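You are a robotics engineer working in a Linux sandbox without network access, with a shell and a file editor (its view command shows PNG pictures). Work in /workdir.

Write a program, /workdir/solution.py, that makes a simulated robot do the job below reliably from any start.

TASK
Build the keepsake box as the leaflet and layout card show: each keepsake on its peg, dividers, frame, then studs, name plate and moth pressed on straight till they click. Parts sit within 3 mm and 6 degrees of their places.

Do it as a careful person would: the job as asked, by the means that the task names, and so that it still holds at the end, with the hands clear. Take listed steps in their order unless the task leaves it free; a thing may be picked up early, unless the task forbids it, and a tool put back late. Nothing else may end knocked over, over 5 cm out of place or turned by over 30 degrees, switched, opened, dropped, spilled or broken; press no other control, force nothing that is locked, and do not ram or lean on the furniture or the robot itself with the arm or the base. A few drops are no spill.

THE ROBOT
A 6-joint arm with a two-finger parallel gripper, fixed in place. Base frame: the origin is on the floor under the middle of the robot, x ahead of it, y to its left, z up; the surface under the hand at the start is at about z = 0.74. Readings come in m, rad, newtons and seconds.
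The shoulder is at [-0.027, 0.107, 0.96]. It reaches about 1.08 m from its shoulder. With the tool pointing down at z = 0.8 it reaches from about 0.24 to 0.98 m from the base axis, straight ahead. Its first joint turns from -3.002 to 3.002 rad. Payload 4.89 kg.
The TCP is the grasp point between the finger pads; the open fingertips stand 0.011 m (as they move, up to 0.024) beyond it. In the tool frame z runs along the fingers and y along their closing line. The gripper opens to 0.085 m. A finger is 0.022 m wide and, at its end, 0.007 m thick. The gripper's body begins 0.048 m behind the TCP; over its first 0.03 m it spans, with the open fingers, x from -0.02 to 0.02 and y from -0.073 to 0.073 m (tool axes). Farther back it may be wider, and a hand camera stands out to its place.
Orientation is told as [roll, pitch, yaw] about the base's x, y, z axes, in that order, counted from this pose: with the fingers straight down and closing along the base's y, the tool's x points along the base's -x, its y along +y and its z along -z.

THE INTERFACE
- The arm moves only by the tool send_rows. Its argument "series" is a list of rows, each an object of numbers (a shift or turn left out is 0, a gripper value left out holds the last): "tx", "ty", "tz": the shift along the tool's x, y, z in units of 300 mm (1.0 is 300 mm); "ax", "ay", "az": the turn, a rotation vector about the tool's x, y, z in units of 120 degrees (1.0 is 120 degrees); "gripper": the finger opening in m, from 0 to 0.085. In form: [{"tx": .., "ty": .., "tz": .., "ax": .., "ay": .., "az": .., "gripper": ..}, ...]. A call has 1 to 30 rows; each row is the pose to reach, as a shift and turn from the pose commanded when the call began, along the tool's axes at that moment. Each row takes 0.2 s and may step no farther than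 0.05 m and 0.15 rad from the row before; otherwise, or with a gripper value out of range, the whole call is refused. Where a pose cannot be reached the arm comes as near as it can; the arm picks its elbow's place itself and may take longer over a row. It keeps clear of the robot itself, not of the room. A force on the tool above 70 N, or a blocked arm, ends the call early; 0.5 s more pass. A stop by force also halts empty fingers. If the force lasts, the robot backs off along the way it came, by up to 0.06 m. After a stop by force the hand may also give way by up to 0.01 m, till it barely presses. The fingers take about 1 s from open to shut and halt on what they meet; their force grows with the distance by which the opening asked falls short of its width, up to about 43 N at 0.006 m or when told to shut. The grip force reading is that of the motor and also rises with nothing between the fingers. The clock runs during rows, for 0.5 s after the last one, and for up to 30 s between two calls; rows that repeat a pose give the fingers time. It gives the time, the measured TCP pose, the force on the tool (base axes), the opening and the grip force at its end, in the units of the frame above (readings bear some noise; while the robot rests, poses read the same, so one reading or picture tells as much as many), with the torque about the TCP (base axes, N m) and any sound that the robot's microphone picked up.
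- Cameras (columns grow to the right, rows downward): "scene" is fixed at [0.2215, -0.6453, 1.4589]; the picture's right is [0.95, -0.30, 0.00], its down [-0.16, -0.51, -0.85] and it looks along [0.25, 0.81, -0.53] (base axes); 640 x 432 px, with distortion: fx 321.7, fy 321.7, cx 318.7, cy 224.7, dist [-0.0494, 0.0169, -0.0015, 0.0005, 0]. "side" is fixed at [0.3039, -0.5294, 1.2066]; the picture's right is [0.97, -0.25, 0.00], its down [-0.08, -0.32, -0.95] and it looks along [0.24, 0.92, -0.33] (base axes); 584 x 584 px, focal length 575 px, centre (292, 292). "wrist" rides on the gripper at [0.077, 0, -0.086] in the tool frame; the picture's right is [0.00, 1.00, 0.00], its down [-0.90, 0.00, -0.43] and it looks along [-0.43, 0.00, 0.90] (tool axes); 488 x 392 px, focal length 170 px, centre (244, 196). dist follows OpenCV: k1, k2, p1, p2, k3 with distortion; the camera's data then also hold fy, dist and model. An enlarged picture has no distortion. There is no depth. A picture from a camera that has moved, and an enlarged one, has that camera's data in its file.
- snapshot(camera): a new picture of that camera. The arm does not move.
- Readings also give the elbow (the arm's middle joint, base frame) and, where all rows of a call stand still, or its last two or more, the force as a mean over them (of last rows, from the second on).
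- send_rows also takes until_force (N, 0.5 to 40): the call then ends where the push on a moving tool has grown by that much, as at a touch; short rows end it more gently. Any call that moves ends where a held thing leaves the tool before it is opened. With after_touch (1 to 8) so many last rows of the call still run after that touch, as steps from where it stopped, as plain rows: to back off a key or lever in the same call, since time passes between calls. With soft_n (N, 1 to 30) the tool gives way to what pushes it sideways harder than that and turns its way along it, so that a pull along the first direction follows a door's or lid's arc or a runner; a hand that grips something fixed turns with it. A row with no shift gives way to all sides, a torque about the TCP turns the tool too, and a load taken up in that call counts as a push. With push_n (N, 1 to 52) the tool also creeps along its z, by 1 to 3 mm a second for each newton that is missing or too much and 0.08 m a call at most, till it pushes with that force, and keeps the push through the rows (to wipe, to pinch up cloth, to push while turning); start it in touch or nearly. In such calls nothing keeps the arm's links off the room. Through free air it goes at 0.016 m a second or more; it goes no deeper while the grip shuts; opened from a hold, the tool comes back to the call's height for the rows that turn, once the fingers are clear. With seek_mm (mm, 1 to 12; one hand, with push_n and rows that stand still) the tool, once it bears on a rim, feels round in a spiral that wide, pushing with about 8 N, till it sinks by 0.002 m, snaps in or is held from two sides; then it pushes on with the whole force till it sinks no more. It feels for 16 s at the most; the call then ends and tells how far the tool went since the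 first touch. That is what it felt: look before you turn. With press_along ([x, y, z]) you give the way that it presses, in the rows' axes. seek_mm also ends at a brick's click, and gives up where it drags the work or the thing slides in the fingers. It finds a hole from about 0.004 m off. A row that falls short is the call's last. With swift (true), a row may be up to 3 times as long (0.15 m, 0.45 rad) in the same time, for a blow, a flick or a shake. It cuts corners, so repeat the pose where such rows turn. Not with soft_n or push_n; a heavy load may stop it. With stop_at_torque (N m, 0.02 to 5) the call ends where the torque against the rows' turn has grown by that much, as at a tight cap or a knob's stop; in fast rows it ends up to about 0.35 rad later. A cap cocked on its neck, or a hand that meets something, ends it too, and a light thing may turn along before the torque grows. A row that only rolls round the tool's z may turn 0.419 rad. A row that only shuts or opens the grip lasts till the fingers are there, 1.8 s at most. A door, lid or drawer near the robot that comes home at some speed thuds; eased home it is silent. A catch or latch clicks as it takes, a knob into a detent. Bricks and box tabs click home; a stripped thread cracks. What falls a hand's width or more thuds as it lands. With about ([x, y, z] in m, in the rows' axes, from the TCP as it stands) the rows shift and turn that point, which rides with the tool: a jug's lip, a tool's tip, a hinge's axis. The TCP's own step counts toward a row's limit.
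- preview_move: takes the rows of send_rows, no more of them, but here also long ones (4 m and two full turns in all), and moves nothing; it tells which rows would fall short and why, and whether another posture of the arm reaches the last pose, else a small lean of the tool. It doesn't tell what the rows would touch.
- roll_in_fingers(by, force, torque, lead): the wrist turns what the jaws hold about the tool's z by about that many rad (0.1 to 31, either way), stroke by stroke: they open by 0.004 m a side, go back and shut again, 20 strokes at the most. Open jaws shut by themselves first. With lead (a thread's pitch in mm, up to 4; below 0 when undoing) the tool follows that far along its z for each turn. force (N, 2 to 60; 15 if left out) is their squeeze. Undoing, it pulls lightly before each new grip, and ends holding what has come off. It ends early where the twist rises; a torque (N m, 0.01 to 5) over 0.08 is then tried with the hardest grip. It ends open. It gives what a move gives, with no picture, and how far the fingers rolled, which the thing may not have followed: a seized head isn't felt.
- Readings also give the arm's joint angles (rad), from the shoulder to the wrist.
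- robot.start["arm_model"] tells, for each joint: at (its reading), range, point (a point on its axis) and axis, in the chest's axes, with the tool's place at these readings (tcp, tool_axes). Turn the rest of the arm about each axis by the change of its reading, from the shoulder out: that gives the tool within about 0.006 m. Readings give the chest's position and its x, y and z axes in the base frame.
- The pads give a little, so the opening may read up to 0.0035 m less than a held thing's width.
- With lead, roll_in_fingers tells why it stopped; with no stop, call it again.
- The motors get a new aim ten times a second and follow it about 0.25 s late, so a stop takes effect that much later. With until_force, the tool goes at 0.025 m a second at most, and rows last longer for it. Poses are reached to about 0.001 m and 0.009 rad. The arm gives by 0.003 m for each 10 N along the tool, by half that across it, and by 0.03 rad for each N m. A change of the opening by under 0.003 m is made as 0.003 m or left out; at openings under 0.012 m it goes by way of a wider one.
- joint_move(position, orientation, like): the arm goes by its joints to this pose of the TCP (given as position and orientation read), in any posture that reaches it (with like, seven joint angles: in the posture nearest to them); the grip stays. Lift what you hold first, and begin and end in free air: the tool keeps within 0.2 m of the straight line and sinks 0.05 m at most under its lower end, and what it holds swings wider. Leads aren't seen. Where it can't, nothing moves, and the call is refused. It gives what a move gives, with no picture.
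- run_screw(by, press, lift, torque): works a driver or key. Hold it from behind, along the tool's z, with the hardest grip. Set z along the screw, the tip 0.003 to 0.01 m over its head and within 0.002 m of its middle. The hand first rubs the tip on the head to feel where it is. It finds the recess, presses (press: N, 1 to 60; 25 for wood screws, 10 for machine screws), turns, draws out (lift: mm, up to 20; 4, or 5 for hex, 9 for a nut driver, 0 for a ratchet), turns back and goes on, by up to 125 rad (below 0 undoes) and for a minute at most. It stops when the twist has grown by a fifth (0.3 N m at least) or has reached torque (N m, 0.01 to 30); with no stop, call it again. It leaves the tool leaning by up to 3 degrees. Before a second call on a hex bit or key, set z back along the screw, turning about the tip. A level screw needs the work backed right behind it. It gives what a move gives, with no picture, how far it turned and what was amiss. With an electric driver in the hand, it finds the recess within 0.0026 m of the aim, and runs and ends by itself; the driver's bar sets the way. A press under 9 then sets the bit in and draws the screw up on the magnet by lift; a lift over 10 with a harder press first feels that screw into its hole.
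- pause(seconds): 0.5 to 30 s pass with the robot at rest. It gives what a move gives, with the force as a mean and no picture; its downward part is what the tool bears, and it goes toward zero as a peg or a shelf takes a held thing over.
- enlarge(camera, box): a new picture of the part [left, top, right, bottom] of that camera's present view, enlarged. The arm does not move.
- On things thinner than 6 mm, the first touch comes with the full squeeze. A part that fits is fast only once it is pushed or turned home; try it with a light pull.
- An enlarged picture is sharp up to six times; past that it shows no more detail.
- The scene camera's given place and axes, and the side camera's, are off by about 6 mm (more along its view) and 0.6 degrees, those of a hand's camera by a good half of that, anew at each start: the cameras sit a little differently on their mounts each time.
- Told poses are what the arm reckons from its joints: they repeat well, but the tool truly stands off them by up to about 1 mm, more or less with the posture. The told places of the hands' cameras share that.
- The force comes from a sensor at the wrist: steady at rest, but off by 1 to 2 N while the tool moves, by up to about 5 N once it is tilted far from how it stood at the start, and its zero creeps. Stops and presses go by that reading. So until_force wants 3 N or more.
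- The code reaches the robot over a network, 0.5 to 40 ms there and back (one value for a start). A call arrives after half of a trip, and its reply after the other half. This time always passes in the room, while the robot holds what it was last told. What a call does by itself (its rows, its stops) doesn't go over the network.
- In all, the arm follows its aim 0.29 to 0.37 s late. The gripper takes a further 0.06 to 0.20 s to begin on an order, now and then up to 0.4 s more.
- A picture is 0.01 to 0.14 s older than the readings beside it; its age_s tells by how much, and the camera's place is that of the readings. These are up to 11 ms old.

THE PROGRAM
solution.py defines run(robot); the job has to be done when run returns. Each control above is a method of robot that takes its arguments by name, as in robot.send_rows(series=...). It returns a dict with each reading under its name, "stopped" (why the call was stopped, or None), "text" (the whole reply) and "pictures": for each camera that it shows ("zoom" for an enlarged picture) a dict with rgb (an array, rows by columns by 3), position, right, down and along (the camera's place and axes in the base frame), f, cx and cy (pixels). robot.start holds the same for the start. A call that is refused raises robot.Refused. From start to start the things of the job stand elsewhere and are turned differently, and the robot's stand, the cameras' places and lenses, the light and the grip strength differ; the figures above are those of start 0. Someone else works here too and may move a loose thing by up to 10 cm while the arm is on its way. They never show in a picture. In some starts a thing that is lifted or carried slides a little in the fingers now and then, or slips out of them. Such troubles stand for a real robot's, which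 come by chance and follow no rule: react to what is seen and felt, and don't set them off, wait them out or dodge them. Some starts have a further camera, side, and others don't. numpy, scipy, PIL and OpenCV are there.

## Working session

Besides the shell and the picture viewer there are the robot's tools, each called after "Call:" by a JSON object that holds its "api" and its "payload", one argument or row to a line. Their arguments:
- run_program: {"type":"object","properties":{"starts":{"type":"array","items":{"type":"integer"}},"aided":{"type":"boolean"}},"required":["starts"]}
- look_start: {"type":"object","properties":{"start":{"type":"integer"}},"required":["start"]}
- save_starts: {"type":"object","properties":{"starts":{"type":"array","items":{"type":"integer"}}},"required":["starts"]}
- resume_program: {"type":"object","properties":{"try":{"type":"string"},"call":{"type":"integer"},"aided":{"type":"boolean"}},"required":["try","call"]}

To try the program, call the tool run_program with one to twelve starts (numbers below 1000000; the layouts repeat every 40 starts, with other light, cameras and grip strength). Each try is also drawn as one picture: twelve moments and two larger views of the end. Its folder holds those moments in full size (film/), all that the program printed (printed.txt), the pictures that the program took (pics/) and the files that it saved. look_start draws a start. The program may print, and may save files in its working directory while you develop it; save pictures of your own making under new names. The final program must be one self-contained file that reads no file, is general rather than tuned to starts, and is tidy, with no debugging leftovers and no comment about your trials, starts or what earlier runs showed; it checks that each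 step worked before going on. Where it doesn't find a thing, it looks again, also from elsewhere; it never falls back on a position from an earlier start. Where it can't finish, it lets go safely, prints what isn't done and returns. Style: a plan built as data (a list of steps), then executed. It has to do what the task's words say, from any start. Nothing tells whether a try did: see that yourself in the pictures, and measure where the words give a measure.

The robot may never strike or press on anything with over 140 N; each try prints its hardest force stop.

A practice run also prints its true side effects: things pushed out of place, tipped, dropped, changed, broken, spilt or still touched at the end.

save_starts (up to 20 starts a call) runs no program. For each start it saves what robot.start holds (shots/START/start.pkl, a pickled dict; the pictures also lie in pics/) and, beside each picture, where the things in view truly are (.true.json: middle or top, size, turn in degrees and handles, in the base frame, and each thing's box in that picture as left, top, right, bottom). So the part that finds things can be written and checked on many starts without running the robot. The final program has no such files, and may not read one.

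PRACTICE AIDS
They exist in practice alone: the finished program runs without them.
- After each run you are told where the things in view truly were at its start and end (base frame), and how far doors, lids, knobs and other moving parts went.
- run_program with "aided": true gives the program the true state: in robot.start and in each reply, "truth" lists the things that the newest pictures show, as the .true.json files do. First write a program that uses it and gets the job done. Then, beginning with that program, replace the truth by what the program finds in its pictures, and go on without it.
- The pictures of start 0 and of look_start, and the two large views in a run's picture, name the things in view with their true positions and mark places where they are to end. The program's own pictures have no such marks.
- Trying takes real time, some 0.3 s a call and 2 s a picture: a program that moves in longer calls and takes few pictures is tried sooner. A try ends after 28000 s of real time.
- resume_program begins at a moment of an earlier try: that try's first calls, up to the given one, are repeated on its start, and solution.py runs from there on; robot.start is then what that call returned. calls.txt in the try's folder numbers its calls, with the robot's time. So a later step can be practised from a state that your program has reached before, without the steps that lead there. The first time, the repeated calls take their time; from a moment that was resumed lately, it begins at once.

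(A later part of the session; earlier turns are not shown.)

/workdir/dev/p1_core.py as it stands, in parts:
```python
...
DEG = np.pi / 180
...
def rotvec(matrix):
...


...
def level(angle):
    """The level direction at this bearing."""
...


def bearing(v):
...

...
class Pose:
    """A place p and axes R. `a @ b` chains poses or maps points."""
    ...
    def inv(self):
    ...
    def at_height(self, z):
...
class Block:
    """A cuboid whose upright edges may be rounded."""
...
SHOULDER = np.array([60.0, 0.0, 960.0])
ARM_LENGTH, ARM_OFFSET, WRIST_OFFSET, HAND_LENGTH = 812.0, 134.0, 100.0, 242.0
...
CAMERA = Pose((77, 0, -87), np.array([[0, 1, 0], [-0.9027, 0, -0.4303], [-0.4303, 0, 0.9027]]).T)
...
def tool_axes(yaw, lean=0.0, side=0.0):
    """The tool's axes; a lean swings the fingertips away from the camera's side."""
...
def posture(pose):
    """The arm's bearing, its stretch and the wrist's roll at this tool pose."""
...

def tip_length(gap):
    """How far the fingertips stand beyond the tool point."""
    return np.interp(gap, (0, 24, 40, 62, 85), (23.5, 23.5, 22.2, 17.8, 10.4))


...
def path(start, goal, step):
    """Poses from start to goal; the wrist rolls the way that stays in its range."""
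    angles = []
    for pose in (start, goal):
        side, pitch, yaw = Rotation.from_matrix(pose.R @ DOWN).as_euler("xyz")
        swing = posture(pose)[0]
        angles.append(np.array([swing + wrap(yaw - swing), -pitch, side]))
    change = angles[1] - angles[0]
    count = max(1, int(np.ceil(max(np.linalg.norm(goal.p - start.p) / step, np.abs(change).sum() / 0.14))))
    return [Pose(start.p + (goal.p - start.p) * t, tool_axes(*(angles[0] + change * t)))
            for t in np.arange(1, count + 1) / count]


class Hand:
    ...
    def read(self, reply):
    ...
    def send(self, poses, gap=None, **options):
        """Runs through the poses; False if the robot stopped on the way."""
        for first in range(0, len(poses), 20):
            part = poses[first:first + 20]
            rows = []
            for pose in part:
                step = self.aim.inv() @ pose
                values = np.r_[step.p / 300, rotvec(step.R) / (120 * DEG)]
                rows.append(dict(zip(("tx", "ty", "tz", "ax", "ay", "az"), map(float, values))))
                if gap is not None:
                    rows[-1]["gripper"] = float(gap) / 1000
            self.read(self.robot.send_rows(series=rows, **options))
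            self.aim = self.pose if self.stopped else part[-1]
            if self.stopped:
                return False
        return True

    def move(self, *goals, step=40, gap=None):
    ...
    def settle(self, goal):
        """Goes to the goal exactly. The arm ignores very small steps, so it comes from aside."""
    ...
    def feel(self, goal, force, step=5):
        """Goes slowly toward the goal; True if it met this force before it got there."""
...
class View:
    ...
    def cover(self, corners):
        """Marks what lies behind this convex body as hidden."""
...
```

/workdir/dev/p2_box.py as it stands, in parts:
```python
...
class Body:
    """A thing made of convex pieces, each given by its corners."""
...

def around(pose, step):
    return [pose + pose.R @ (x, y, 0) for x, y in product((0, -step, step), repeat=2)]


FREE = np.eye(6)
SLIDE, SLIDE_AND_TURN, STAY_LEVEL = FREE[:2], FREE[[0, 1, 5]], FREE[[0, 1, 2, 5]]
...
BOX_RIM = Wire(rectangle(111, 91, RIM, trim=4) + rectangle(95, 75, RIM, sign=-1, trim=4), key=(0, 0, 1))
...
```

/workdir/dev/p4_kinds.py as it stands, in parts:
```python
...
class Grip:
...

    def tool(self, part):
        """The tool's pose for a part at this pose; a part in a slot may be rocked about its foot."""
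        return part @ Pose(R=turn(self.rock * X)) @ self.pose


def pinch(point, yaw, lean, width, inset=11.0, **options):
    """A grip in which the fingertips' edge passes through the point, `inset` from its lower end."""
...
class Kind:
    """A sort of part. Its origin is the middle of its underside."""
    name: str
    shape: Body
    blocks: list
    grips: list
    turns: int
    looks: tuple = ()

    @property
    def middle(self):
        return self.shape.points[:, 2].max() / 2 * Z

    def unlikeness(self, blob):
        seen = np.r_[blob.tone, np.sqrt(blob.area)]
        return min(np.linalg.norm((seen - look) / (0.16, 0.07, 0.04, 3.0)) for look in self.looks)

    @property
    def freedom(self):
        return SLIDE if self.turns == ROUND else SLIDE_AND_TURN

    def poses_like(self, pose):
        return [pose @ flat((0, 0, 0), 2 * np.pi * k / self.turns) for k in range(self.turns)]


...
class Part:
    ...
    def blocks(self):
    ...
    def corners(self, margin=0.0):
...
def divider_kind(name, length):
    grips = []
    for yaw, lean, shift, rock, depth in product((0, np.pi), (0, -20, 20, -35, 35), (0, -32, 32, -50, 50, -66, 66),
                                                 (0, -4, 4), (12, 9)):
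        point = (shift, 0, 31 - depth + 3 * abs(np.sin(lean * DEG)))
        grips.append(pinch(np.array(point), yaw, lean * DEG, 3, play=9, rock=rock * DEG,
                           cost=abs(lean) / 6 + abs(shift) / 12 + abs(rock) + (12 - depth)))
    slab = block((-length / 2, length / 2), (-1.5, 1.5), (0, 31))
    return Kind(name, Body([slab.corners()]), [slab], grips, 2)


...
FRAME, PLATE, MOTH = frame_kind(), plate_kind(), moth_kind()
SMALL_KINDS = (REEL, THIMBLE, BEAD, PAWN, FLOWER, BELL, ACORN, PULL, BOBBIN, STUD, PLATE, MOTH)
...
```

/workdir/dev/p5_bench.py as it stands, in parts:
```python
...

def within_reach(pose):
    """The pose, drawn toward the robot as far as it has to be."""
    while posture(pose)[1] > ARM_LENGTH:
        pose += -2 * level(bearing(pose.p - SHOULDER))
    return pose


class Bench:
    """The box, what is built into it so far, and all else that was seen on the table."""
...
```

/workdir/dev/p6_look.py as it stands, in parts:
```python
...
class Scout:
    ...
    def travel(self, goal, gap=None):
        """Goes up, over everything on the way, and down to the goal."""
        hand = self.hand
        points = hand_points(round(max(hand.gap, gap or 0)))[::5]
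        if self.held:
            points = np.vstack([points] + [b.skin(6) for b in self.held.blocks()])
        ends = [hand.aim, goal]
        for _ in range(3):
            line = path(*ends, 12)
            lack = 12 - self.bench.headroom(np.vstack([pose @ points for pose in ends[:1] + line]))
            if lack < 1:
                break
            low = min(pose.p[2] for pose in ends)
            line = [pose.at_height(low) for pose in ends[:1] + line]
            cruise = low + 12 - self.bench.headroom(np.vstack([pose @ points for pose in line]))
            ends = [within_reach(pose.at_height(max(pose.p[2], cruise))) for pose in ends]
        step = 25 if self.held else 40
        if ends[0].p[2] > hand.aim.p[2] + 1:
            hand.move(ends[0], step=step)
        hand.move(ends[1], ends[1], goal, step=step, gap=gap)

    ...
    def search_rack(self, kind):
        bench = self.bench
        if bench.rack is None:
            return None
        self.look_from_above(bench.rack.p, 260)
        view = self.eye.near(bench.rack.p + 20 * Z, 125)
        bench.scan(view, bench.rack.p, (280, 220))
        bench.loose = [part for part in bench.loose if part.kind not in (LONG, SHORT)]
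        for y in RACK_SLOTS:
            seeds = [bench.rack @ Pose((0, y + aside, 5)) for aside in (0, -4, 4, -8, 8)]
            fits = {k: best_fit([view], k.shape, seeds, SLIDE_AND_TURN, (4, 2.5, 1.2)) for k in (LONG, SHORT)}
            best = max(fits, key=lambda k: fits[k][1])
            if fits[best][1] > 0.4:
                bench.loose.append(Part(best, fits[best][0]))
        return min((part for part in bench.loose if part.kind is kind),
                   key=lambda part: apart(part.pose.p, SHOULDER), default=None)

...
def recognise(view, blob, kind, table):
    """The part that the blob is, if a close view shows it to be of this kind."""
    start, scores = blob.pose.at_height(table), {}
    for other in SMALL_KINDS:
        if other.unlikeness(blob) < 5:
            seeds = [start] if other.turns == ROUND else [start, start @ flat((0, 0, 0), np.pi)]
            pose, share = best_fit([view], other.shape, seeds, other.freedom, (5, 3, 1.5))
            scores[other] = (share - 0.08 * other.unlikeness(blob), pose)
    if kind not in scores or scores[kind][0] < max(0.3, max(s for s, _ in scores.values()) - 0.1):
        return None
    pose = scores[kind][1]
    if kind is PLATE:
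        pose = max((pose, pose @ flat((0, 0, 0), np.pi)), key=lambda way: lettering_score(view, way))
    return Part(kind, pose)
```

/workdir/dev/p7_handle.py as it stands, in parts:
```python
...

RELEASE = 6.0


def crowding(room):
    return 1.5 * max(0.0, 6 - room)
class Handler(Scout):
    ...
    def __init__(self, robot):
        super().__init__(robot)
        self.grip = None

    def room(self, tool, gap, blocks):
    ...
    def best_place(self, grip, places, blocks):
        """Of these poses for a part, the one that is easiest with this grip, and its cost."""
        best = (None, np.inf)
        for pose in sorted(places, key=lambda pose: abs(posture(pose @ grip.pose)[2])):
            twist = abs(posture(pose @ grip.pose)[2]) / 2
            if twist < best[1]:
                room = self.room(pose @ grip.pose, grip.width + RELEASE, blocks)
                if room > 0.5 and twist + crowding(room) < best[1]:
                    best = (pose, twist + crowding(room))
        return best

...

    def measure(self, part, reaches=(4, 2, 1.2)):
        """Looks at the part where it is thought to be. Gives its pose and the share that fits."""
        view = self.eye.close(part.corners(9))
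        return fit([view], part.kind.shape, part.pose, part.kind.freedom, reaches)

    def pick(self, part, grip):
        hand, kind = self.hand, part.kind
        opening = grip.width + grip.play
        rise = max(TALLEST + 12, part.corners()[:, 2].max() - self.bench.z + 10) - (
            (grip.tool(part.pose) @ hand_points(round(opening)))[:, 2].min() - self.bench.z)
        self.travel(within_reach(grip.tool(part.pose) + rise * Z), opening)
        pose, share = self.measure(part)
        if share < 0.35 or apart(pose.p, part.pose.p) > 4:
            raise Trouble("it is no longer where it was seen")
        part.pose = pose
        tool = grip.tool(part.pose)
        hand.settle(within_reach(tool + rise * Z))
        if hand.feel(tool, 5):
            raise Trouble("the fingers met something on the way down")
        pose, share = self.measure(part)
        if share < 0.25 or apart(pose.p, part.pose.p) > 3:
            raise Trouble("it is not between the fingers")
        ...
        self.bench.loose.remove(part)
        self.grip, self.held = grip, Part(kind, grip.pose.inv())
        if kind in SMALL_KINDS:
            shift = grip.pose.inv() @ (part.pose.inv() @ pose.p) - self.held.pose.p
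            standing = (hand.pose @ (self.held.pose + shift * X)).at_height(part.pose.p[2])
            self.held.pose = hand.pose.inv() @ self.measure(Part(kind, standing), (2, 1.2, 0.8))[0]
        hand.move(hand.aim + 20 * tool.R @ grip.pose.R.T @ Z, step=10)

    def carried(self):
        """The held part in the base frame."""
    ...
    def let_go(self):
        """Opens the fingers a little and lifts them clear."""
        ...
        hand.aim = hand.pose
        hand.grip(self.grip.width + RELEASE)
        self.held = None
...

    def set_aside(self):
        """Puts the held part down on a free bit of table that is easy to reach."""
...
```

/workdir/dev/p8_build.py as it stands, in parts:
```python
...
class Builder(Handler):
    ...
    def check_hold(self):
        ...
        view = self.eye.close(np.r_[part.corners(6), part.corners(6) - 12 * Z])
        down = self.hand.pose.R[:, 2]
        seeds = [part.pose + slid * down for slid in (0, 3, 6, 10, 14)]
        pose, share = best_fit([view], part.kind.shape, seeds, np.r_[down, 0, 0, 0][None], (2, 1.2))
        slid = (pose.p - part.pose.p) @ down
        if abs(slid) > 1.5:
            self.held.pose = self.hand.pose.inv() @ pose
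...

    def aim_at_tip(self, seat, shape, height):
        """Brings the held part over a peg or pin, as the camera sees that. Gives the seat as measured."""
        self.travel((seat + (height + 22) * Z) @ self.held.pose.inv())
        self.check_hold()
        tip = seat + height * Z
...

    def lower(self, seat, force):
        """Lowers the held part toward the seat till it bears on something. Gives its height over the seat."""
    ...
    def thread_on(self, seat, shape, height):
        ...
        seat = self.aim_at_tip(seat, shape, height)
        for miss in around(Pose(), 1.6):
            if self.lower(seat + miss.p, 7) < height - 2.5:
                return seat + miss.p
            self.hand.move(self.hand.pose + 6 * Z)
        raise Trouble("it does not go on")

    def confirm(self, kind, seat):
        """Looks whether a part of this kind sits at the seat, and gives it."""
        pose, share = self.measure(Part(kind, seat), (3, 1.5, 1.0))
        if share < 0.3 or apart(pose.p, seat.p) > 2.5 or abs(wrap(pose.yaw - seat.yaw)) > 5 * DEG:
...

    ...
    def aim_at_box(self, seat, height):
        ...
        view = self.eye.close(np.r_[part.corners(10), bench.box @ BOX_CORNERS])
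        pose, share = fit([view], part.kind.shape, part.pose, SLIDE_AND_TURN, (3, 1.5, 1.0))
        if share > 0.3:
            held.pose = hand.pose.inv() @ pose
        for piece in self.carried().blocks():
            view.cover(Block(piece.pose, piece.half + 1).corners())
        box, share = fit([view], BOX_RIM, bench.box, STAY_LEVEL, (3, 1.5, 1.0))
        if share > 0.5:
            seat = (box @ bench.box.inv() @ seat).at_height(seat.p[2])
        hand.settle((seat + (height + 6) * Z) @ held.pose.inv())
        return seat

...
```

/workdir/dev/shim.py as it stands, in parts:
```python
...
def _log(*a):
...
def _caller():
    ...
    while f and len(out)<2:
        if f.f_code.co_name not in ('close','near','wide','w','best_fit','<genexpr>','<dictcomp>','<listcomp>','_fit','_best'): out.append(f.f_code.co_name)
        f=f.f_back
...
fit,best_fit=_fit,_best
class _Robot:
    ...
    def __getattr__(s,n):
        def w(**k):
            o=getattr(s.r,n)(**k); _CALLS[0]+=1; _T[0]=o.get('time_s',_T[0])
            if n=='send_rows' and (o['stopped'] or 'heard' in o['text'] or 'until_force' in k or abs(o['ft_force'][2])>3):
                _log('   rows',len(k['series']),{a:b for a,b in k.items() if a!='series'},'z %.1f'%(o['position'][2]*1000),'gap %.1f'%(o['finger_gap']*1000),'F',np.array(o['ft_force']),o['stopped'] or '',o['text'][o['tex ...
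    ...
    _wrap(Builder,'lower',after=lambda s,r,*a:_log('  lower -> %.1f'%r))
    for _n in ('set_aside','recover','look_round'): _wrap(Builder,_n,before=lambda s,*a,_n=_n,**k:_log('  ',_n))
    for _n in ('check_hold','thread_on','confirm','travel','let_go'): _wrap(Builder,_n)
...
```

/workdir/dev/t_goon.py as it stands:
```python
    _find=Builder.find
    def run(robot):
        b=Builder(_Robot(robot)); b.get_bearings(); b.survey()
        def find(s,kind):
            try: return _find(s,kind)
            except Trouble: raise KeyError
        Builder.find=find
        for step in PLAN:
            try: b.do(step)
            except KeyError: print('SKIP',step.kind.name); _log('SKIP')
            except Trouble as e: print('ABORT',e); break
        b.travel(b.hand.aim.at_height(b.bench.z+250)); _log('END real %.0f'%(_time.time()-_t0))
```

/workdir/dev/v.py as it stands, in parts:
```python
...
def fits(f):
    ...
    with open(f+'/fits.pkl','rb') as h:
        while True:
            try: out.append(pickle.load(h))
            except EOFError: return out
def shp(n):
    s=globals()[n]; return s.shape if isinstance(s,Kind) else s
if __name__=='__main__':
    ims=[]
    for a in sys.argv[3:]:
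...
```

View /workdir/pics/m.png

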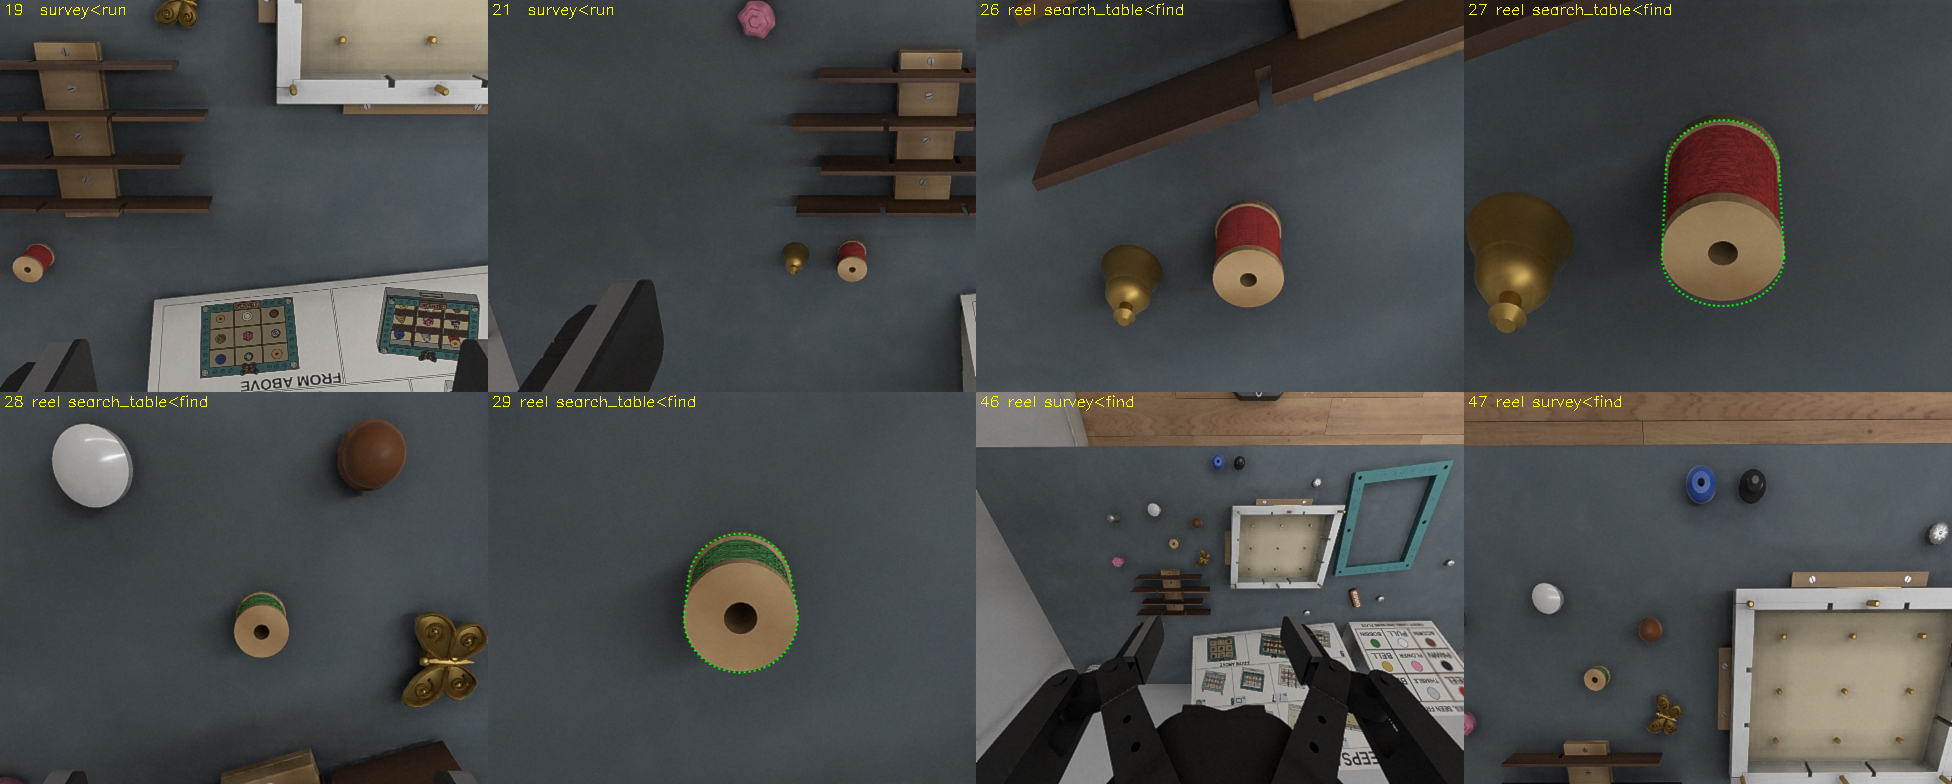

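```bash
cd /workdir/dev; python3 - <<'E'
def sub(f,pairs):
    s=open(f).read()
    for a,b in pairs:
        assert a in s,(f,a); s=s.replace(a,b)
    open(f,'w').write(s)
sub('p1_core.py',[('''def tip_length(gap):''','''def within_reach(pose):
    """The pose, drawn toward the robot as far as it has to be."""
    for _ in range(4):
        pose += -max(0.0, posture(pose)[1] - ARM_LENGTH) * level(bearing(pose.p - SHOULDER))
    return pose


def tip_length(gap):'''),
('''    return [Pose(start.p + (goal.p - start.p) * t, tool_axes(*(angles[0] + change * t)))
            for t in np.arange(1, count + 1) / count]
''','''    while True:
        poses = [within_reach(Pose(start.p + (goal.p - start.p) * t, tool_axes(*(angles[0] + change * t))))
                 for t in np.arange(1, count + 1) / count]
        if all(np.linalg.norm(b.p - a.p) < 48 for a, b in zip([start] + poses, poses)):
            return poses
        count += 1
'''),
('the wrist rolls the way that stays in its range.','they stay within the reach of the arm and of its wrist.'),
('''            self.aim = self.pose if self.stopped else part[-1]
''','''            miss = part[-1].inv() @ self.pose
            if not self.stopped and (np.linalg.norm(miss.p) > 6 + 0.4 * np.linalg.norm(self.force)
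                                     or np.linalg.norm(rotvec(miss.R)) > 0.1):
                self.stopped = "the arm fell short"
            self.aim = self.pose if self.stopped else part[-1]
'''),
])
sub('p5_bench.py',[('''def within_reach(pose):
    """The pose, drawn toward the robot as far as it has to be."""
    while posture(pose)[1] > ARM_LENGTH:
        pose += -2 * level(bearing(pose.p - SHOULDER))
    return pose


''','')])
sub('p2_box.py',[('''def around(pose, step):''','''def fine_fit(view, shape, pose, freedom, spread=2):
    """Fits from several starts along the line of sight, where inner edges could mislead."""
    ahead = level(bearing(pose.p - view.pose.p))
    return best_fit([view], shape, [pose + k * ahead for k in sorted(range(-spread, spread + 1), key=abs)],
                    freedom, (1.2, 0.7, 0.7))


def around(pose, step):''')])
sub('p4_kinds.py',[('''        seen = np.r_[blob.tone, np.sqrt(blob.area)]
''','''        flank = 0.8 * np.ptp(self.shape.points, axis=0)[1:].prod()
        seen = np.r_[blob.tone, np.sqrt(max(blob.area - flank * (blob.slant - 0.3), 0.6 * blob.area))]
'''),
('''    for yaw, lean, shift, rock, depth in product((0, np.pi), (0, -20, 20, -35, 35), (0, -32, 32, -50, 50, -66, 66),
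                                                 (0, -4, 4), (12, 9)):
        point = (shift, 0, 31 - depth + 3 * abs(np.sin(lean * DEG)))
        grips.append(pinch(np.array(point), yaw, lean * DEG, 3, play=9, rock=rock * DEG,
                           cost=abs(lean) / 6 + abs(shift) / 12 + abs(rock) + (12 - depth)))
''','''    for yaw, lean, shift, rock, depth in product((0, np.pi), (0, -20, 20, -35, 35), (0, -24, 24, -36, 36, -50, 50, -66, 66),
                                                 (0, -4, 4), (24, 17, 12, 8)):
        grip = pinch(np.array((shift, 0, 31 - depth)), yaw, lean * DEG, 3, play=9, rock=rock * DEG,
                     cost=abs(lean) / 6 + abs(shift) / 12 + abs(rock) + (24 - depth) / 2.5)
        near_end = (grip.pose @ CAMERA).inv() @ (31 * Z - length / 2 * level(yaw))
        grip.cost += 4 * (abs(near_end[1]) > near_end[2])
        grips.append(grip)
'''),
('Body([slab.corners()]), [slab]','Body([slab.corners()], key=(1, 0, -1)), [slab]'),
('''    def tool(self, part):''','''    @property
    def release(self):
        """The opening that lets go."""
        return max(self.width + 6, 12)

    def tool(self, part):'''),
])
sub('p6_look.py',[('''            best = max(fits, key=lambda k: fits[k][1])
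            if fits[best][1] > 0.4:''','''            best = max(fits, key=lambda k: fits[k][1] ** 2 * k.blocks[0].half[0])
            if fits[best][1] > 0.3:'''),
('''            pose, share = best_fit([view], other.shape, seeds, other.freedom, (5, 3, 1.5))
''','''            pose, _ = best_fit([view], other.shape, seeds, other.freedom, (5, 3, 1.5))
            pose, share = fine_fit(view, other.shape, pose, other.freedom)
''')])
sub('p7_handle.py',[('RELEASE = 6.0\n\n\n',''),('grip.width + RELEASE, blocks','grip.release, blocks'),('self.grip.width + RELEASE','self.grip.release'),
('''    def measure(self, part, reaches=(4, 2, 1.2)):''','''    def measure(self, part):'''),
('''        return fit([view], part.kind.shape, part.pose, part.kind.freedom, reaches)
''','''        shape, freedom = part.kind.shape, part.kind.freedom
        return max(fine_fit(view, shape, part.pose, freedom), fit([view], shape, part.pose, freedom, (4, 2, 1, 0.7)),
                   key=lambda found: found[1])
'''),
('self.measure(Part(kind, standing), (2, 1.2, 0.8))','self.measure(Part(kind, standing))'),
('''        self.grip = None
''','''        self.grip = self.taken_at = None
'''),
('''        self.grip, self.held = grip, Part(kind, grip.pose.inv())
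''','''        self.grip, self.held, self.taken_at = grip, Part(kind, grip.pose.inv()), hand.pose
'''),
('''    def set_aside(self):''','''    def put_back(self):
        """Puts the held part down where it was taken from."""
        self.travel(self.taken_at + 55 * Z)
        self.hand.settle(self.taken_at + 25 * Z)
        self.hand.feel(self.taken_at + -2 * Z, 10)
        self.bench.loose.append(self.carried())
        self.let_go()

    def set_aside(self):'''),
])
sub('p8_build.py',[('''        if self.held:
            self.set_aside()
''','''        if self.held and self.held.kind in SMALL_KINDS:
            self.set_aside()
        elif self.held:
            self.put_back()
'''),
('''        down = self.hand.pose.R[:, 2]
        seeds = [part.pose + slid * down for slid in (0, 3, 6, 10, 14)]
        pose, share = best_fit([view], part.kind.shape, seeds, np.r_[down, 0, 0, 0][None], (2, 1.2))
        slid = (pose.p - part.pose.p) @ down
''','''        seeds = [part.pose + -slid * Z for slid in range(0, 17, 2)]
        pose, share = best_fit([view], part.kind.shape, seeds, FREE[[2]], (1.0, 0.7))
        slid = part.pose.p[2] - pose.p[2]
'''),
('''        self.travel((seat + (height + 22) * Z) @ self.held.pose.inv())
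''','''        tool = (seat + (height + 24) * Z) @ self.held.pose.inv()
        self.travel(tool + tool.R @ (4 - self.held.corners()[:, 0].max(), 0, 0))
'''),
('''        for miss in around(Pose(), 1.6):
            if self.lower(seat + miss.p, 7) < height - 2.5:
                return seat + miss.p
            self.hand.move(self.hand.pose + 6 * Z)
''','''        for miss in np.array([0 * X, X, -X, Y, -Y]) @ self.hand.pose.R.T * 1.4:
            if self.lower(seat + miss, 5) < height - 3:
                return seat + miss
            self.hand.move(self.hand.pose + 6 * Z)
'''),
('pose, share = self.measure(Part(kind, seat), (3, 1.5, 1.0))','pose, share = self.measure(Part(kind, seat))'),
('''        pose, share = fit([view], part.kind.shape, part.pose, SLIDE_AND_TURN, (3, 1.5, 1.0))
        if share > 0.3:
            held.pose = hand.pose.inv() @ pose
        for piece in self.carried().blocks():
            view.cover(Block(piece.pose, piece.half + 1).corners())
        box, share = fit([view], BOX_RIM, bench.box, STAY_LEVEL, (3, 1.5, 1.0))
        if share > 0.5:
            seat = (box @ bench.box.inv() @ seat).at_height(seat.p[2])
''','''        shape = part.kind.shape if part.kind is FRAME else Body(part.kind.shape.pieces)
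        pose, share = fit([view], shape, part.pose, SLIDE_AND_TURN, (2, 1.2, 0.8))
        if share > 0.3:
            held.pose = hand.pose.inv() @ pose
        if part.kind is not FRAME:
            view.cover(self.carried().corners(1))
            box, share = fit([view], BOX_RIM, bench.box, STAY_LEVEL, (3, 1.5, 1.0))
            if share > 0.5:
                box = box.at_height(bench.z)
                seat, bench.box = box @ bench.box.inv() @ seat, box
'''),
])
sub('shim.py',[("'_fit','_best')","'_fit','_best','fine_fit')"),("if n=='send_rows' and (","if 'short' in o['text']: _log('   TEXT',o['text'][:400])\n            if n=='send_rows' and ("),
("('set_aside','recover','look_round')","('set_aside','put_back','recover','look_round')")])
E
./build.sh shim.py t_goon.py && echo ok; cd /workdir; python3 dev/a_survey.py 019_start4; python3 dev/a_ident.py | awk '{for(i=1;i<=NF;i++) if($i=="un"){u[$1]=($(i+1)>u[$1]?$(i+1):u[$1]); s[$1]=($(i+3)>s[$1]?$(i+3):s[$1])}} END{for(k in u) print k,u[k],s[k]}'
```

```text
ok
019_start4 15 missed [] odd []
reel [ 0.13  0.66 -0.09] 32.2 slant 0.66 un 2.1 [1.42 2.07]
thimble [ 0.25  0.14 -0.01] 13.0 slant 0.11 un 1.0 [-0.36 -0.24]
bead [-0.03 -0.53 -0.11] 22.6 slant 0.19 un 2.5 [-0.35 -0.15]
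pawn [-0.79  0.08 -0.03] 17.6 slant 0.20 un 0.9 [1.24 0.79]
flower [ 0.31  0.35 -0.26] 24.5 slant 0.31 un 0.5 [-0.92  0.05]
bell [-0.2   0.75  0.14] 24.1 slant 0.66 un 0.7 [-3.33 -2.08]
acorn [-0.22  0.68 -0.04] 20.6 slant 0.15 un 0.7 [-1.99  0.06]
pull [ 0.79  0.14 -0.01] 23.0 slant 0.35 un 0.2 [ 1.04 -1.82]
bobbin [0.21 0.51 0.07] 23.2 slant 0.33 un 0.4 [-0.33 -0.8 ]
stud [ 0.29  0.13 -0.01] 14.8 slant 0.53 un 0.8 [-0.07 -3.1 ]
stud [ 0.48  0.15 -0.01] 13.1 slant 0.21 un 0.4 [-1.69  0.22]
pull 0.7 1.2
plate? 1.3 1.0
flower 1.2 1.2
bell 1.2 1.0
stud? 0.5 0.7
acorn 1.1 1.2
thimble 1.2 1.2
pawn 1.0 0.7
bobbin 2.1 1.8
stud 0.7 0.8
reel 0.7 2.5
bead 1.7 3.3
moth? 1.4 1.1
```

Call:
{"api": "run_program", "payload": {
  "starts": [0,3,4,6,7,8]
}}

```text
start 0: the program ran to its end; ended at 768 s after 579 calls; force stops 0; side effects: sb title is still touched; picture: runs/020_start0/film.png
truly, at the start (base frame, m): long divider middle [0.805, 0.364, 0.76], turned -45.0 degrees; short divider middle [0.781, 0.34, 0.76], turned -45.0 degrees; long divider middle [0.855, 0.414, 0.76], turned -45.0 degrees; short divider middle [0.83, 0.389, 0.76], turned -45.0 degrees; red thread reel middle [0.786, 0.106, 0.754], turned -2.0 degrees; silver thimble middle [0.763, 0.28, 0.752], turned -10.0 degrees; blue melon bead middle [0.617, 0.189, 0.75], turned 100.0 degrees; chess pawn middle [0.56, 0.285, 0.755], turned -172.0 degrees; clay flower middle [0.701, 0.268, 0.751], turned -169.0 degrees; brass bell middle [0.656, 0.348, 0.754], turned -34.0 degrees; wooden acorn middle [0.696, 0.596, 0.754], turned -41.0 degrees; china drawer pull middle [0.796, 0.171, 0.752], turned -158.0 degrees; green thread bobbin middle [0.694, 0.126, 0.75], turned -178.0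 degrees; face frame middle [0.27, 0.699, 0.746], turned 54.0 degrees; corner stud middle [0.366, 0.842, 0.745], turned 40.0 degrees; corner stud middle [0.741, 0.538, 0.745], turned 121.0 degrees
truly, at the end (base frame, m): long divider middle [0.53, 0.459, 0.761], turned -45.0 degrees; short divider middle [0.525, 0.5, 0.761], turned 45.0 degrees; long divider middle [0.566, 0.495, 0.761], turned -45.0 degrees; short divider middle [0.571, 0.455, 0.761], turned 45.0 degrees; red thread reel middle [0.538, 0.558, 0.76], turned 48.0 degrees; silver thimble middle [0.584, 0.513, 0.757], turned 15.0 degrees; blue melon bead middle [0.63, 0.468, 0.756], turned 147.0 degrees; chess pawn middle [0.503, 0.522, 0.76], turned -150.0 degrees; clay flower middle [0.548, 0.477, 0.757], turned -144.0 degrees; brass bell middle [0.594, 0.432, 0.76], turned -62.0 degrees; wooden acorn middle [0.466, 0.486, 0.759], turned -32.0 degrees; china drawer pull middle [0.512, 0.441, 0.758], turned -125.0 degrees; green thread bobbin middle [0.557, 0.396, 0.756], turned -144.0 degrees; face frame middle [0.548, 0.477, 0.784], turned -45.0 degrees; corner stud middle [0.675, 0.463, 0.796], turned 14.0 degrees; corner stud middle [0.563, 0.35, 0.796], turned 103.0 degrees
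long divider: it does not go into its grooves
long divider: it does not go into its grooves
name plate: it did not click
ABORT a move was stopped: the arm fell short

start 3: the program ran to its end; ended at 1129 s after 857 calls; force stops 0; side effects: sb stud3 is still touched; picture: runs/020_start3/film.png
truly, at the start (base frame, m): long divider middle [0.876, 0.293, 0.76], turned -45.0 degrees; short divider middle [0.851, 0.269, 0.76], turned -45.0 degrees; long divider middle [0.926, 0.343, 0.76], turned -45.0 degrees; short divider middle [0.901, 0.318, 0.76], turned -45.0 degrees; red thread reel middle [0.856, 0.104, 0.754], turned -33.0 degrees; silver thimble middle [0.735, 0.248, 0.752], turned -71.0 degrees; blue melon bead middle [0.643, 0.203, 0.75], turned 45.0 degrees; chess pawn middle [0.811, 0.405, 0.755], turned -53.0 degrees; clay flower middle [0.83, 0.166, 0.751], turned 134.0 degrees; brass bell middle [0.723, 0.138, 0.754], turned 12.0 degrees; wooden acorn middle [0.551, 0.256, 0.754], turned -87.0 degrees; china drawer pull middle [0.822, 0.48, 0.752], turned -111.0 degrees; green thread bobbin middle [0.698, 0.216, 0.75], turned 17.0 degrees; face frame middle [0.356, 0.638, 0.746], turned 135.0 degrees; corner stud middle [0.422, 0.433, 0.745], turned -141.0 degrees; corner stud middle [0.529, 0.771, 0.745], turned -45.0 degrees
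truly, at the end (base frame, m): long divider middle [0.636, 0.424, 0.761], turned -45.0 degrees; short divider middle [0.851, 0.269, 0.761], turned -45.0 degrees; long divider middle [0.6, 0.388, 0.761], turned -45.0 degrees; short divider middle [0.64, 0.383, 0.761], turned 45.0 degrees; red thread reel middle [0.637, 0.467, 0.76], turned 12.0 degrees; silver thimble middle [0.563, 0.576, 0.752], turned 60.0 degrees; blue melon bead middle [0.7, 0.397, 0.756], turned 82.0 degrees; chess pawn middle [0.573, 0.451, 0.76], turned -32.0 degrees; clay flower middle [0.619, 0.406, 0.757], turned 160.0 degrees; brass bell middle [0.664, 0.361, 0.76], turned -6.0 degrees; wooden acorn middle [0.537, 0.415, 0.759], turned -50.0 degrees; china drawer pull middle [0.582, 0.37, 0.758], turned -98.0 degrees; green thread bobbin middle [0.628, 0.325, 0.756], turned 43.0 degrees; face frame middle [0.618, 0.406, 0.784], turned -45.0 degrees; corner stud middle [0.422, 0.433, 0.745], turned -141.0 degrees; corner stud middle [0.529, 0.771, 0.745], turned -45.0 degrees
reel: a move was stopped: stopped in row 20: the held thing left the tool; the commanded pose is now the measured one
SKIP reel
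thimble: it does not go on
thimble: it does not go on
thimble: it does not go on
thimble: it does not go on
thimble: it does not go on
thimble: it does not go on
short divider: it does not go into its grooves
short divider: it does not go into its grooves
short divider: it does not go into its grooves
short divider: it does not go into its grooves
short divider: it does not go into its grooves
short divider: it does not go into its grooves
solution.py:1555: RuntimeWarning: invalid value encountered in arccos
  _wrap(Builder,'choose_grip',after=lambda s,r,*a:_log('  grip cost %.1f'%r[0].cost,r[0].pose.p,'lean %.0f'%(np.arccos(-r[0].pose.R[2,2])/DEG),'rock %.0f'%(r[0].rock/DEG),'play',r[0].play,'seat',r[1] is not None))
stud: it did not click
ABORT a move was stopped: the arm fell short

start 4: the program ran to its end; ended at 1117 s after 825 calls; force stops 0; side effects: sb stud3 is still touched; picture: runs/020_start4/film.png
truly, at the start (base frame, m): long divider middle [0.841, 0.4, 0.76], turned -45.0 degrees; short divider middle [0.816, 0.375, 0.76], turned -45.0 degrees; long divider middle [0.89, 0.449, 0.76], turned -45.0 degrees; short divider middle [0.865, 0.425, 0.76], turned -45.0 degrees; red thread reel middle [0.969, 0.45, 0.754], turned -36.0 degrees; silver thimble middle [0.797, 0.204, 0.752], turned 55.0 degrees; blue melon bead middle [0.564, 0.297, 0.75], turned -34.0 degrees; chess pawn middle [0.535, 0.326, 0.755], turned -44.0 degrees; clay flower middle [0.877, 0.263, 0.751], turned 92.0 degrees; brass bell middle [1.005, 0.417, 0.754], turned 51.0 degrees; wooden acorn middle [0.676, 0.34, 0.754], turned -79.0 degrees; china drawer pull middle [0.718, 0.259, 0.752], turned 158.0 degrees; green thread bobbin middle [0.744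, 0.333, 0.75], turned 117.0 degrees; face frame middle [0.385, 0.642, 0.746], turned 51.0 degrees; corner stud middle [0.469, 0.824, 0.745], turned 81.0 degrees; corner stud middle [0.447, 0.462, 0.745], turned 3.0 degrees
truly, at the end (base frame, m): long divider middle [0.6, 0.532, 0.761], turned -45.0 degrees; short divider middle [0.56, 0.536, 0.761], turned 46.0 degrees; long divider middle [0.565, 0.495, 0.761], turned -45.0 degrees; short divider middle [0.606, 0.491, 0.761], turned 45.0 degrees; red thread reel middle [0.969, 0.45, 0.754], turned -36.0 degrees; silver thimble middle [0.619, 0.55, 0.757], turned 70.0 degrees; blue melon bead middle [0.664, 0.505, 0.756], turned 21.0 degrees; chess pawn middle [0.537, 0.557, 0.76], turned -16.0 degrees; clay flower middle [0.583, 0.513, 0.757], turned 116.0 degrees; brass bell middle [0.628, 0.468, 0.76], turned -5.0 degrees; wooden acorn middle [0.612, 0.43, 0.756], turned 26.0 degrees; china drawer pull middle [0.547, 0.476, 0.758], turned -179.0 degrees; green thread bobbin middle [0.592, 0.432, 0.756], turned 131.0 degrees; face frame middle [0.582, 0.513, 0.784], turned -44.0 degrees; corner stud middle [0.469, 0.824, 0.745], turned 81.0 degrees; corner stud middle [0.447, 0.462, 0.745], turned 3.0 degrees
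reel: the fingers met something on the way down
reel: it is no longer where it was seen
reel: the fingers met something on the way down
reel: it is no longer where it was seen
reel: it is no longer where it was seen
reel: it is no longer where it was seen
solution.py:1555: RuntimeWarning: invalid value encountered in arccos
  _wrap(Builder,'choose_grip',after=lambda s,r,*a:_log('  grip cost %.1f'%r[0].cost,r[0].pose.p,'lean %.0f'%(np.arccos(-r[0].pose.R[2,2])/DEG),'rock %.0f'%(r[0].rock/DEG),'play',r[0].play,'seat',r[1] is not None))
acorn: a move was stopped: stopped in row 7: the held thing left the tool; the commanded pose is now the measured one
SKIP acorn
long divider: it does not go into its grooves
long divider: it does not go into its grooves
long divider: it does not go into its grooves
long divider: it is not seen in its place
SKIP long divider
short divider: it does not go into its grooves
short divider: it is not seen in its place
short divider: it does not go into its grooves
short divider: it does not go into its grooves
short divider: it does not go into its grooves
short divider: a move was stopped: stopped in row 3: the held thing left the tool; the commanded pose is now the measured one
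frame: it does not go down over the pins
frame: it does not go down over the pins
stud: it did not click
ABORT a move was stopped: the arm fell short

start 6: the program ran to its end; ended at 612 s after 481 calls; force stops 0; side effects: sb stud2 is still touched; picture: runs/020_start6/film.png
truly, at the start (base frame, m): long divider middle [0.911, 0.329, 0.76], turned -45.0 degrees; short divider middle [0.887, 0.304, 0.76], turned -45.0 degrees; long divider middle [0.961, 0.378, 0.76], turned -45.0 degrees; short divider middle [0.936, 0.354, 0.76], turned -45.0 degrees; red thread reel middle [0.766, 0.192, 0.754], turned -61.0 degrees; silver thimble middle [0.835, 0.244, 0.752], turned -37.0 degrees; blue melon bead middle [0.817, 0.302, 0.75], turned -124.0 degrees; chess pawn middle [0.816, 0.159, 0.755], turned -178.0 degrees; clay flower middle [0.606, 0.272, 0.751], turned -84.0 degrees; brass bell middle [0.713, 0.226, 0.754], turned -151.0 degrees; wooden acorn middle [0.843, 0.12, 0.754], turned -113.0 degrees; china drawer pull middle [0.513, 0.403, 0.752], turned 28.0 degrees; green thread bobbin middle [0.854, 0.425, 0.75], turned 134.0 degrees; face frame middle [0.371, 0.656, 0.746], turned 143.0 degrees; corner stud middle [0.578, 0.567, 0.745], turned 170.0 degrees; corner stud middle [0.65, 0.63, 0.745], turned -129.0 degrees
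truly, at the end (base frame, m): long divider middle [0.671, 0.461, 0.761], turned -45.0 degrees; short divider middle [0.631, 0.465, 0.761], turned 45.0 degrees; long divider middle [0.635, 0.424, 0.761], turned 135.0 degrees; short divider middle [0.676, 0.42, 0.761], turned 45.0 degrees; red thread reel middle [0.644, 0.524, 0.76], turned -16.0 degrees; silver thimble middle [0.69, 0.478, 0.757], turned -11.0 degrees; blue melon bead middle [0.735, 0.434, 0.756], turned -91.0 degrees; chess pawn middle [0.608, 0.487, 0.76], turned -115.0 degrees; clay flower middle [0.653, 0.442, 0.757], turned -74.0 degrees; brass bell middle [0.698, 0.398, 0.76], turned -173.0 degrees; wooden acorn middle [0.572, 0.451, 0.759], turned -46.0 degrees; china drawer pull middle [0.617, 0.406, 0.758], turned 29.0 degrees; green thread bobbin middle [0.662, 0.362, 0.756], turned 138.0 degrees; face frame middle [0.653, 0.443, 0.784], turned -45.0 degrees; corner stud middle [0.578, 0.567, 0.745], turned 170.0 degrees; corner stud middle [0.65, 0.63, 0.745], turned -129.0 degrees
solution.py:1555: RuntimeWarning: invalid value encountered in arccos
  _wrap(Builder,'choose_grip',after=lambda s,r,*a:_log('  grip cost %.1f'%r[0].cost,r[0].pose.p,'lean %.0f'%(np.arccos(-r[0].pose.R[2,2])/DEG),'rock %.0f'%(r[0].rock/DEG),'play',r[0].play,'seat',r[1] is not None))
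acorn: it slid in the fingers
long divider: it is not seen in its place
SKIP long divider
stud: it did not click
ABORT a move was stopped: the arm fell short

start 7: the program ran to its end; ended at 614 s after 474 calls; force stops 0; side effects: sb stud3 is still touched; picture: runs/020_start7/film.png
truly, at the start (base frame, m): long divider middle [0.805, 0.364, 0.76], turned -45.0 degrees; short divider middle [0.781, 0.339, 0.76], turned -45.0 degrees; long divider middle [0.855, 0.414, 0.76], turned -45.0 degrees; short divider middle [0.83, 0.389, 0.76], turned -45.0 degrees; red thread reel middle [0.685, 0.363, 0.754], turned 157.0 degrees; silver thimble middle [0.95, 0.471, 0.752], turned 13.0 degrees; blue melon bead middle [0.413, 0.4, 0.75], turned -13.0 degrees; chess pawn middle [0.5, 0.315, 0.755], turned -139.0 degrees; clay flower middle [0.717, 0.163, 0.751], turned 110.0 degrees; brass bell middle [0.734, 0.242, 0.754], turned 163.0 degrees; wooden acorn middle [0.647, 0.248, 0.754], turned 142.0 degrees; china drawer pull middle [0.777, 0.129, 0.752], turned 33.0 degrees; green thread bobbin middle [0.833, 0.219, 0.75], turned -73.0 degrees; face frame middle [0.28, 0.653, 0.746], turned -36.0 degrees; corner stud middle [0.677, 0.57, 0.745], turned -4.0 degrees; corner stud middle [0.378, 0.451, 0.745], turned 22.0 degrees
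truly, at the end (base frame, m): long divider middle [0.566, 0.495, 0.761], turned -44.0 degrees; short divider middle [0.525, 0.499, 0.761], turned 45.0 degrees; long divider middle [0.53, 0.458, 0.761], turned -45.0 degrees; short divider middle [0.571, 0.454, 0.761], turned 45.0 degrees; red thread reel middle [0.538, 0.558, 0.76], turned -174.0 degrees; silver thimble middle [0.584, 0.513, 0.757], turned -19.0 degrees; blue melon bead middle [0.629, 0.468, 0.756], turned -5.0 degrees; chess pawn middle [0.503, 0.521, 0.76], turned -108.0 degrees; clay flower middle [0.548, 0.477, 0.757], turned 136.0 degrees; brass bell middle [0.593, 0.432, 0.76], turned 138.0 degrees; wooden acorn middle [0.467, 0.485, 0.759], turned -179.0 degrees; china drawer pull middle [0.512, 0.44, 0.758], turned 61.0 degrees; green thread bobbin middle [0.557, 0.395, 0.756], turned -49.0 degrees; face frame middle [0.548, 0.477, 0.784], turned 135.0 degrees; corner stud middle [0.677, 0.57, 0.745], turned -4.0 degrees; corner stud middle [0.378, 0.451, 0.745], turned 22.0 degrees
solution.py:1555: RuntimeWarning: invalid value encountered in arccos
  _wrap(Builder,'choose_grip',after=lambda s,r,*a:_log('  grip cost %.1f'%r[0].cost,r[0].pose.p,'lean %.0f'%(np.arccos(-r[0].pose.R[2,2])/DEG),'rock %.0f'%(r[0].rock/DEG),'play',r[0].play,'seat',r[1] is not None))
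stud: it did not click
ABORT a move was stopped: the arm fell short

start 8: the program ran to its end; ended at 829 s after 599 calls; force stops 0; side effects: sb stud2 is still touched; picture: runs/020_start8/film.png
truly, at the start (base frame, m): long divider middle [0.4, -0.629, 0.76], turned -135.0 degrees; short divider middle [0.375, -0.604, 0.76], turned -135.0 degrees; long divider middle [0.449, -0.678, 0.76], turned -135.0 degrees; short divider middle [0.424, -0.653, 0.76], turned -135.0 degrees; red thread reel middle [0.47, -0.772, 0.754], turned 92.0 degrees; silver thimble middle [0.358, -0.432, 0.752], turned -127.0 degrees; blue melon bead middle [0.276, -0.571, 0.75], turned -44.0 degrees; chess pawn middle [0.306, -0.442, 0.755], turned -63.0 degrees; clay flower middle [0.308, -0.753, 0.751], turned -140.0 degrees; brass bell middle [0.334, -0.549, 0.754], turned -108.0 degrees; wooden acorn middle [0.292, -0.38, 0.754], turned -1.0 degrees; china drawer pull middle [0.226, -0.488, 0.752], turned -145.0 degrees; green thread bobbin middle [0.256, -0.52, 0.75], turned -42.0 degrees; face frame middle [0.683, -0.117, 0.746], turned -36.0 degrees; corner stud middle [0.551, -0.204, 0.745], turned 86.0 degrees; corner stud middle [0.583, -0.242, 0.745], turned 140.0 degrees
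truly, at the end (base frame, m): long divider middle [0.531, -0.39, 0.761], turned -135.0 degrees; short divider middle [0.535, -0.349, 0.761], turned -45.0 degrees; long divider middle [0.495, -0.353, 0.761], turned -135.0 degrees; short divider middle [0.415, -0.644, 0.755], turned -136.0 degrees; red thread reel middle [0.594, -0.362, 0.76], turned 82.0 degrees; silver thimble middle [0.549, -0.407, 0.757], turned -104.0 degrees; blue melon bead middle [0.504, -0.453, 0.756], turned -10.0 degrees; chess pawn middle [0.558, -0.326, 0.76], turned -30.0 degrees; clay flower middle [0.513, -0.372, 0.757], turned -124.0 degrees; brass bell middle [0.468, -0.417, 0.76], turned -129.0 degrees; wooden acorn middle [0.521, -0.29, 0.759], turned 22.0 degrees; china drawer pull middle [0.476, -0.335, 0.758], turned -117.0 degrees; green thread bobbin middle [0.431, -0.381, 0.756], turned -19.0 degrees; face frame middle [0.513, -0.371, 0.784], turned -135.0 degrees; corner stud middle [0.551, -0.204, 0.745], turned 86.0 degrees; corner stud middle [0.583, -0.242, 0.745], turned 140.0 degrees
flower: it does not go on
long divider: it does not go into its grooves
long divider: it is not seen in its place
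SKIP long divider
short divider: it is not seen in its place
short divider: it does not go into its grooves
short divider: it does not go into its grooves
short divider: it is no longer where it was seen
short divider: it is no longer where it was seen
short divider: it is no longer where it was seen
short divider: it is no longer where it was seen
short divider: it is no longer where it was seen
short divider: it is no longer where it was seen
short divider: it is no longer where it was seen
short divider: it is no longer where it was seen
short divider: it is no longer where it was seen
stud: it did not click
ABORT a move was stopped: the arm fell short
```

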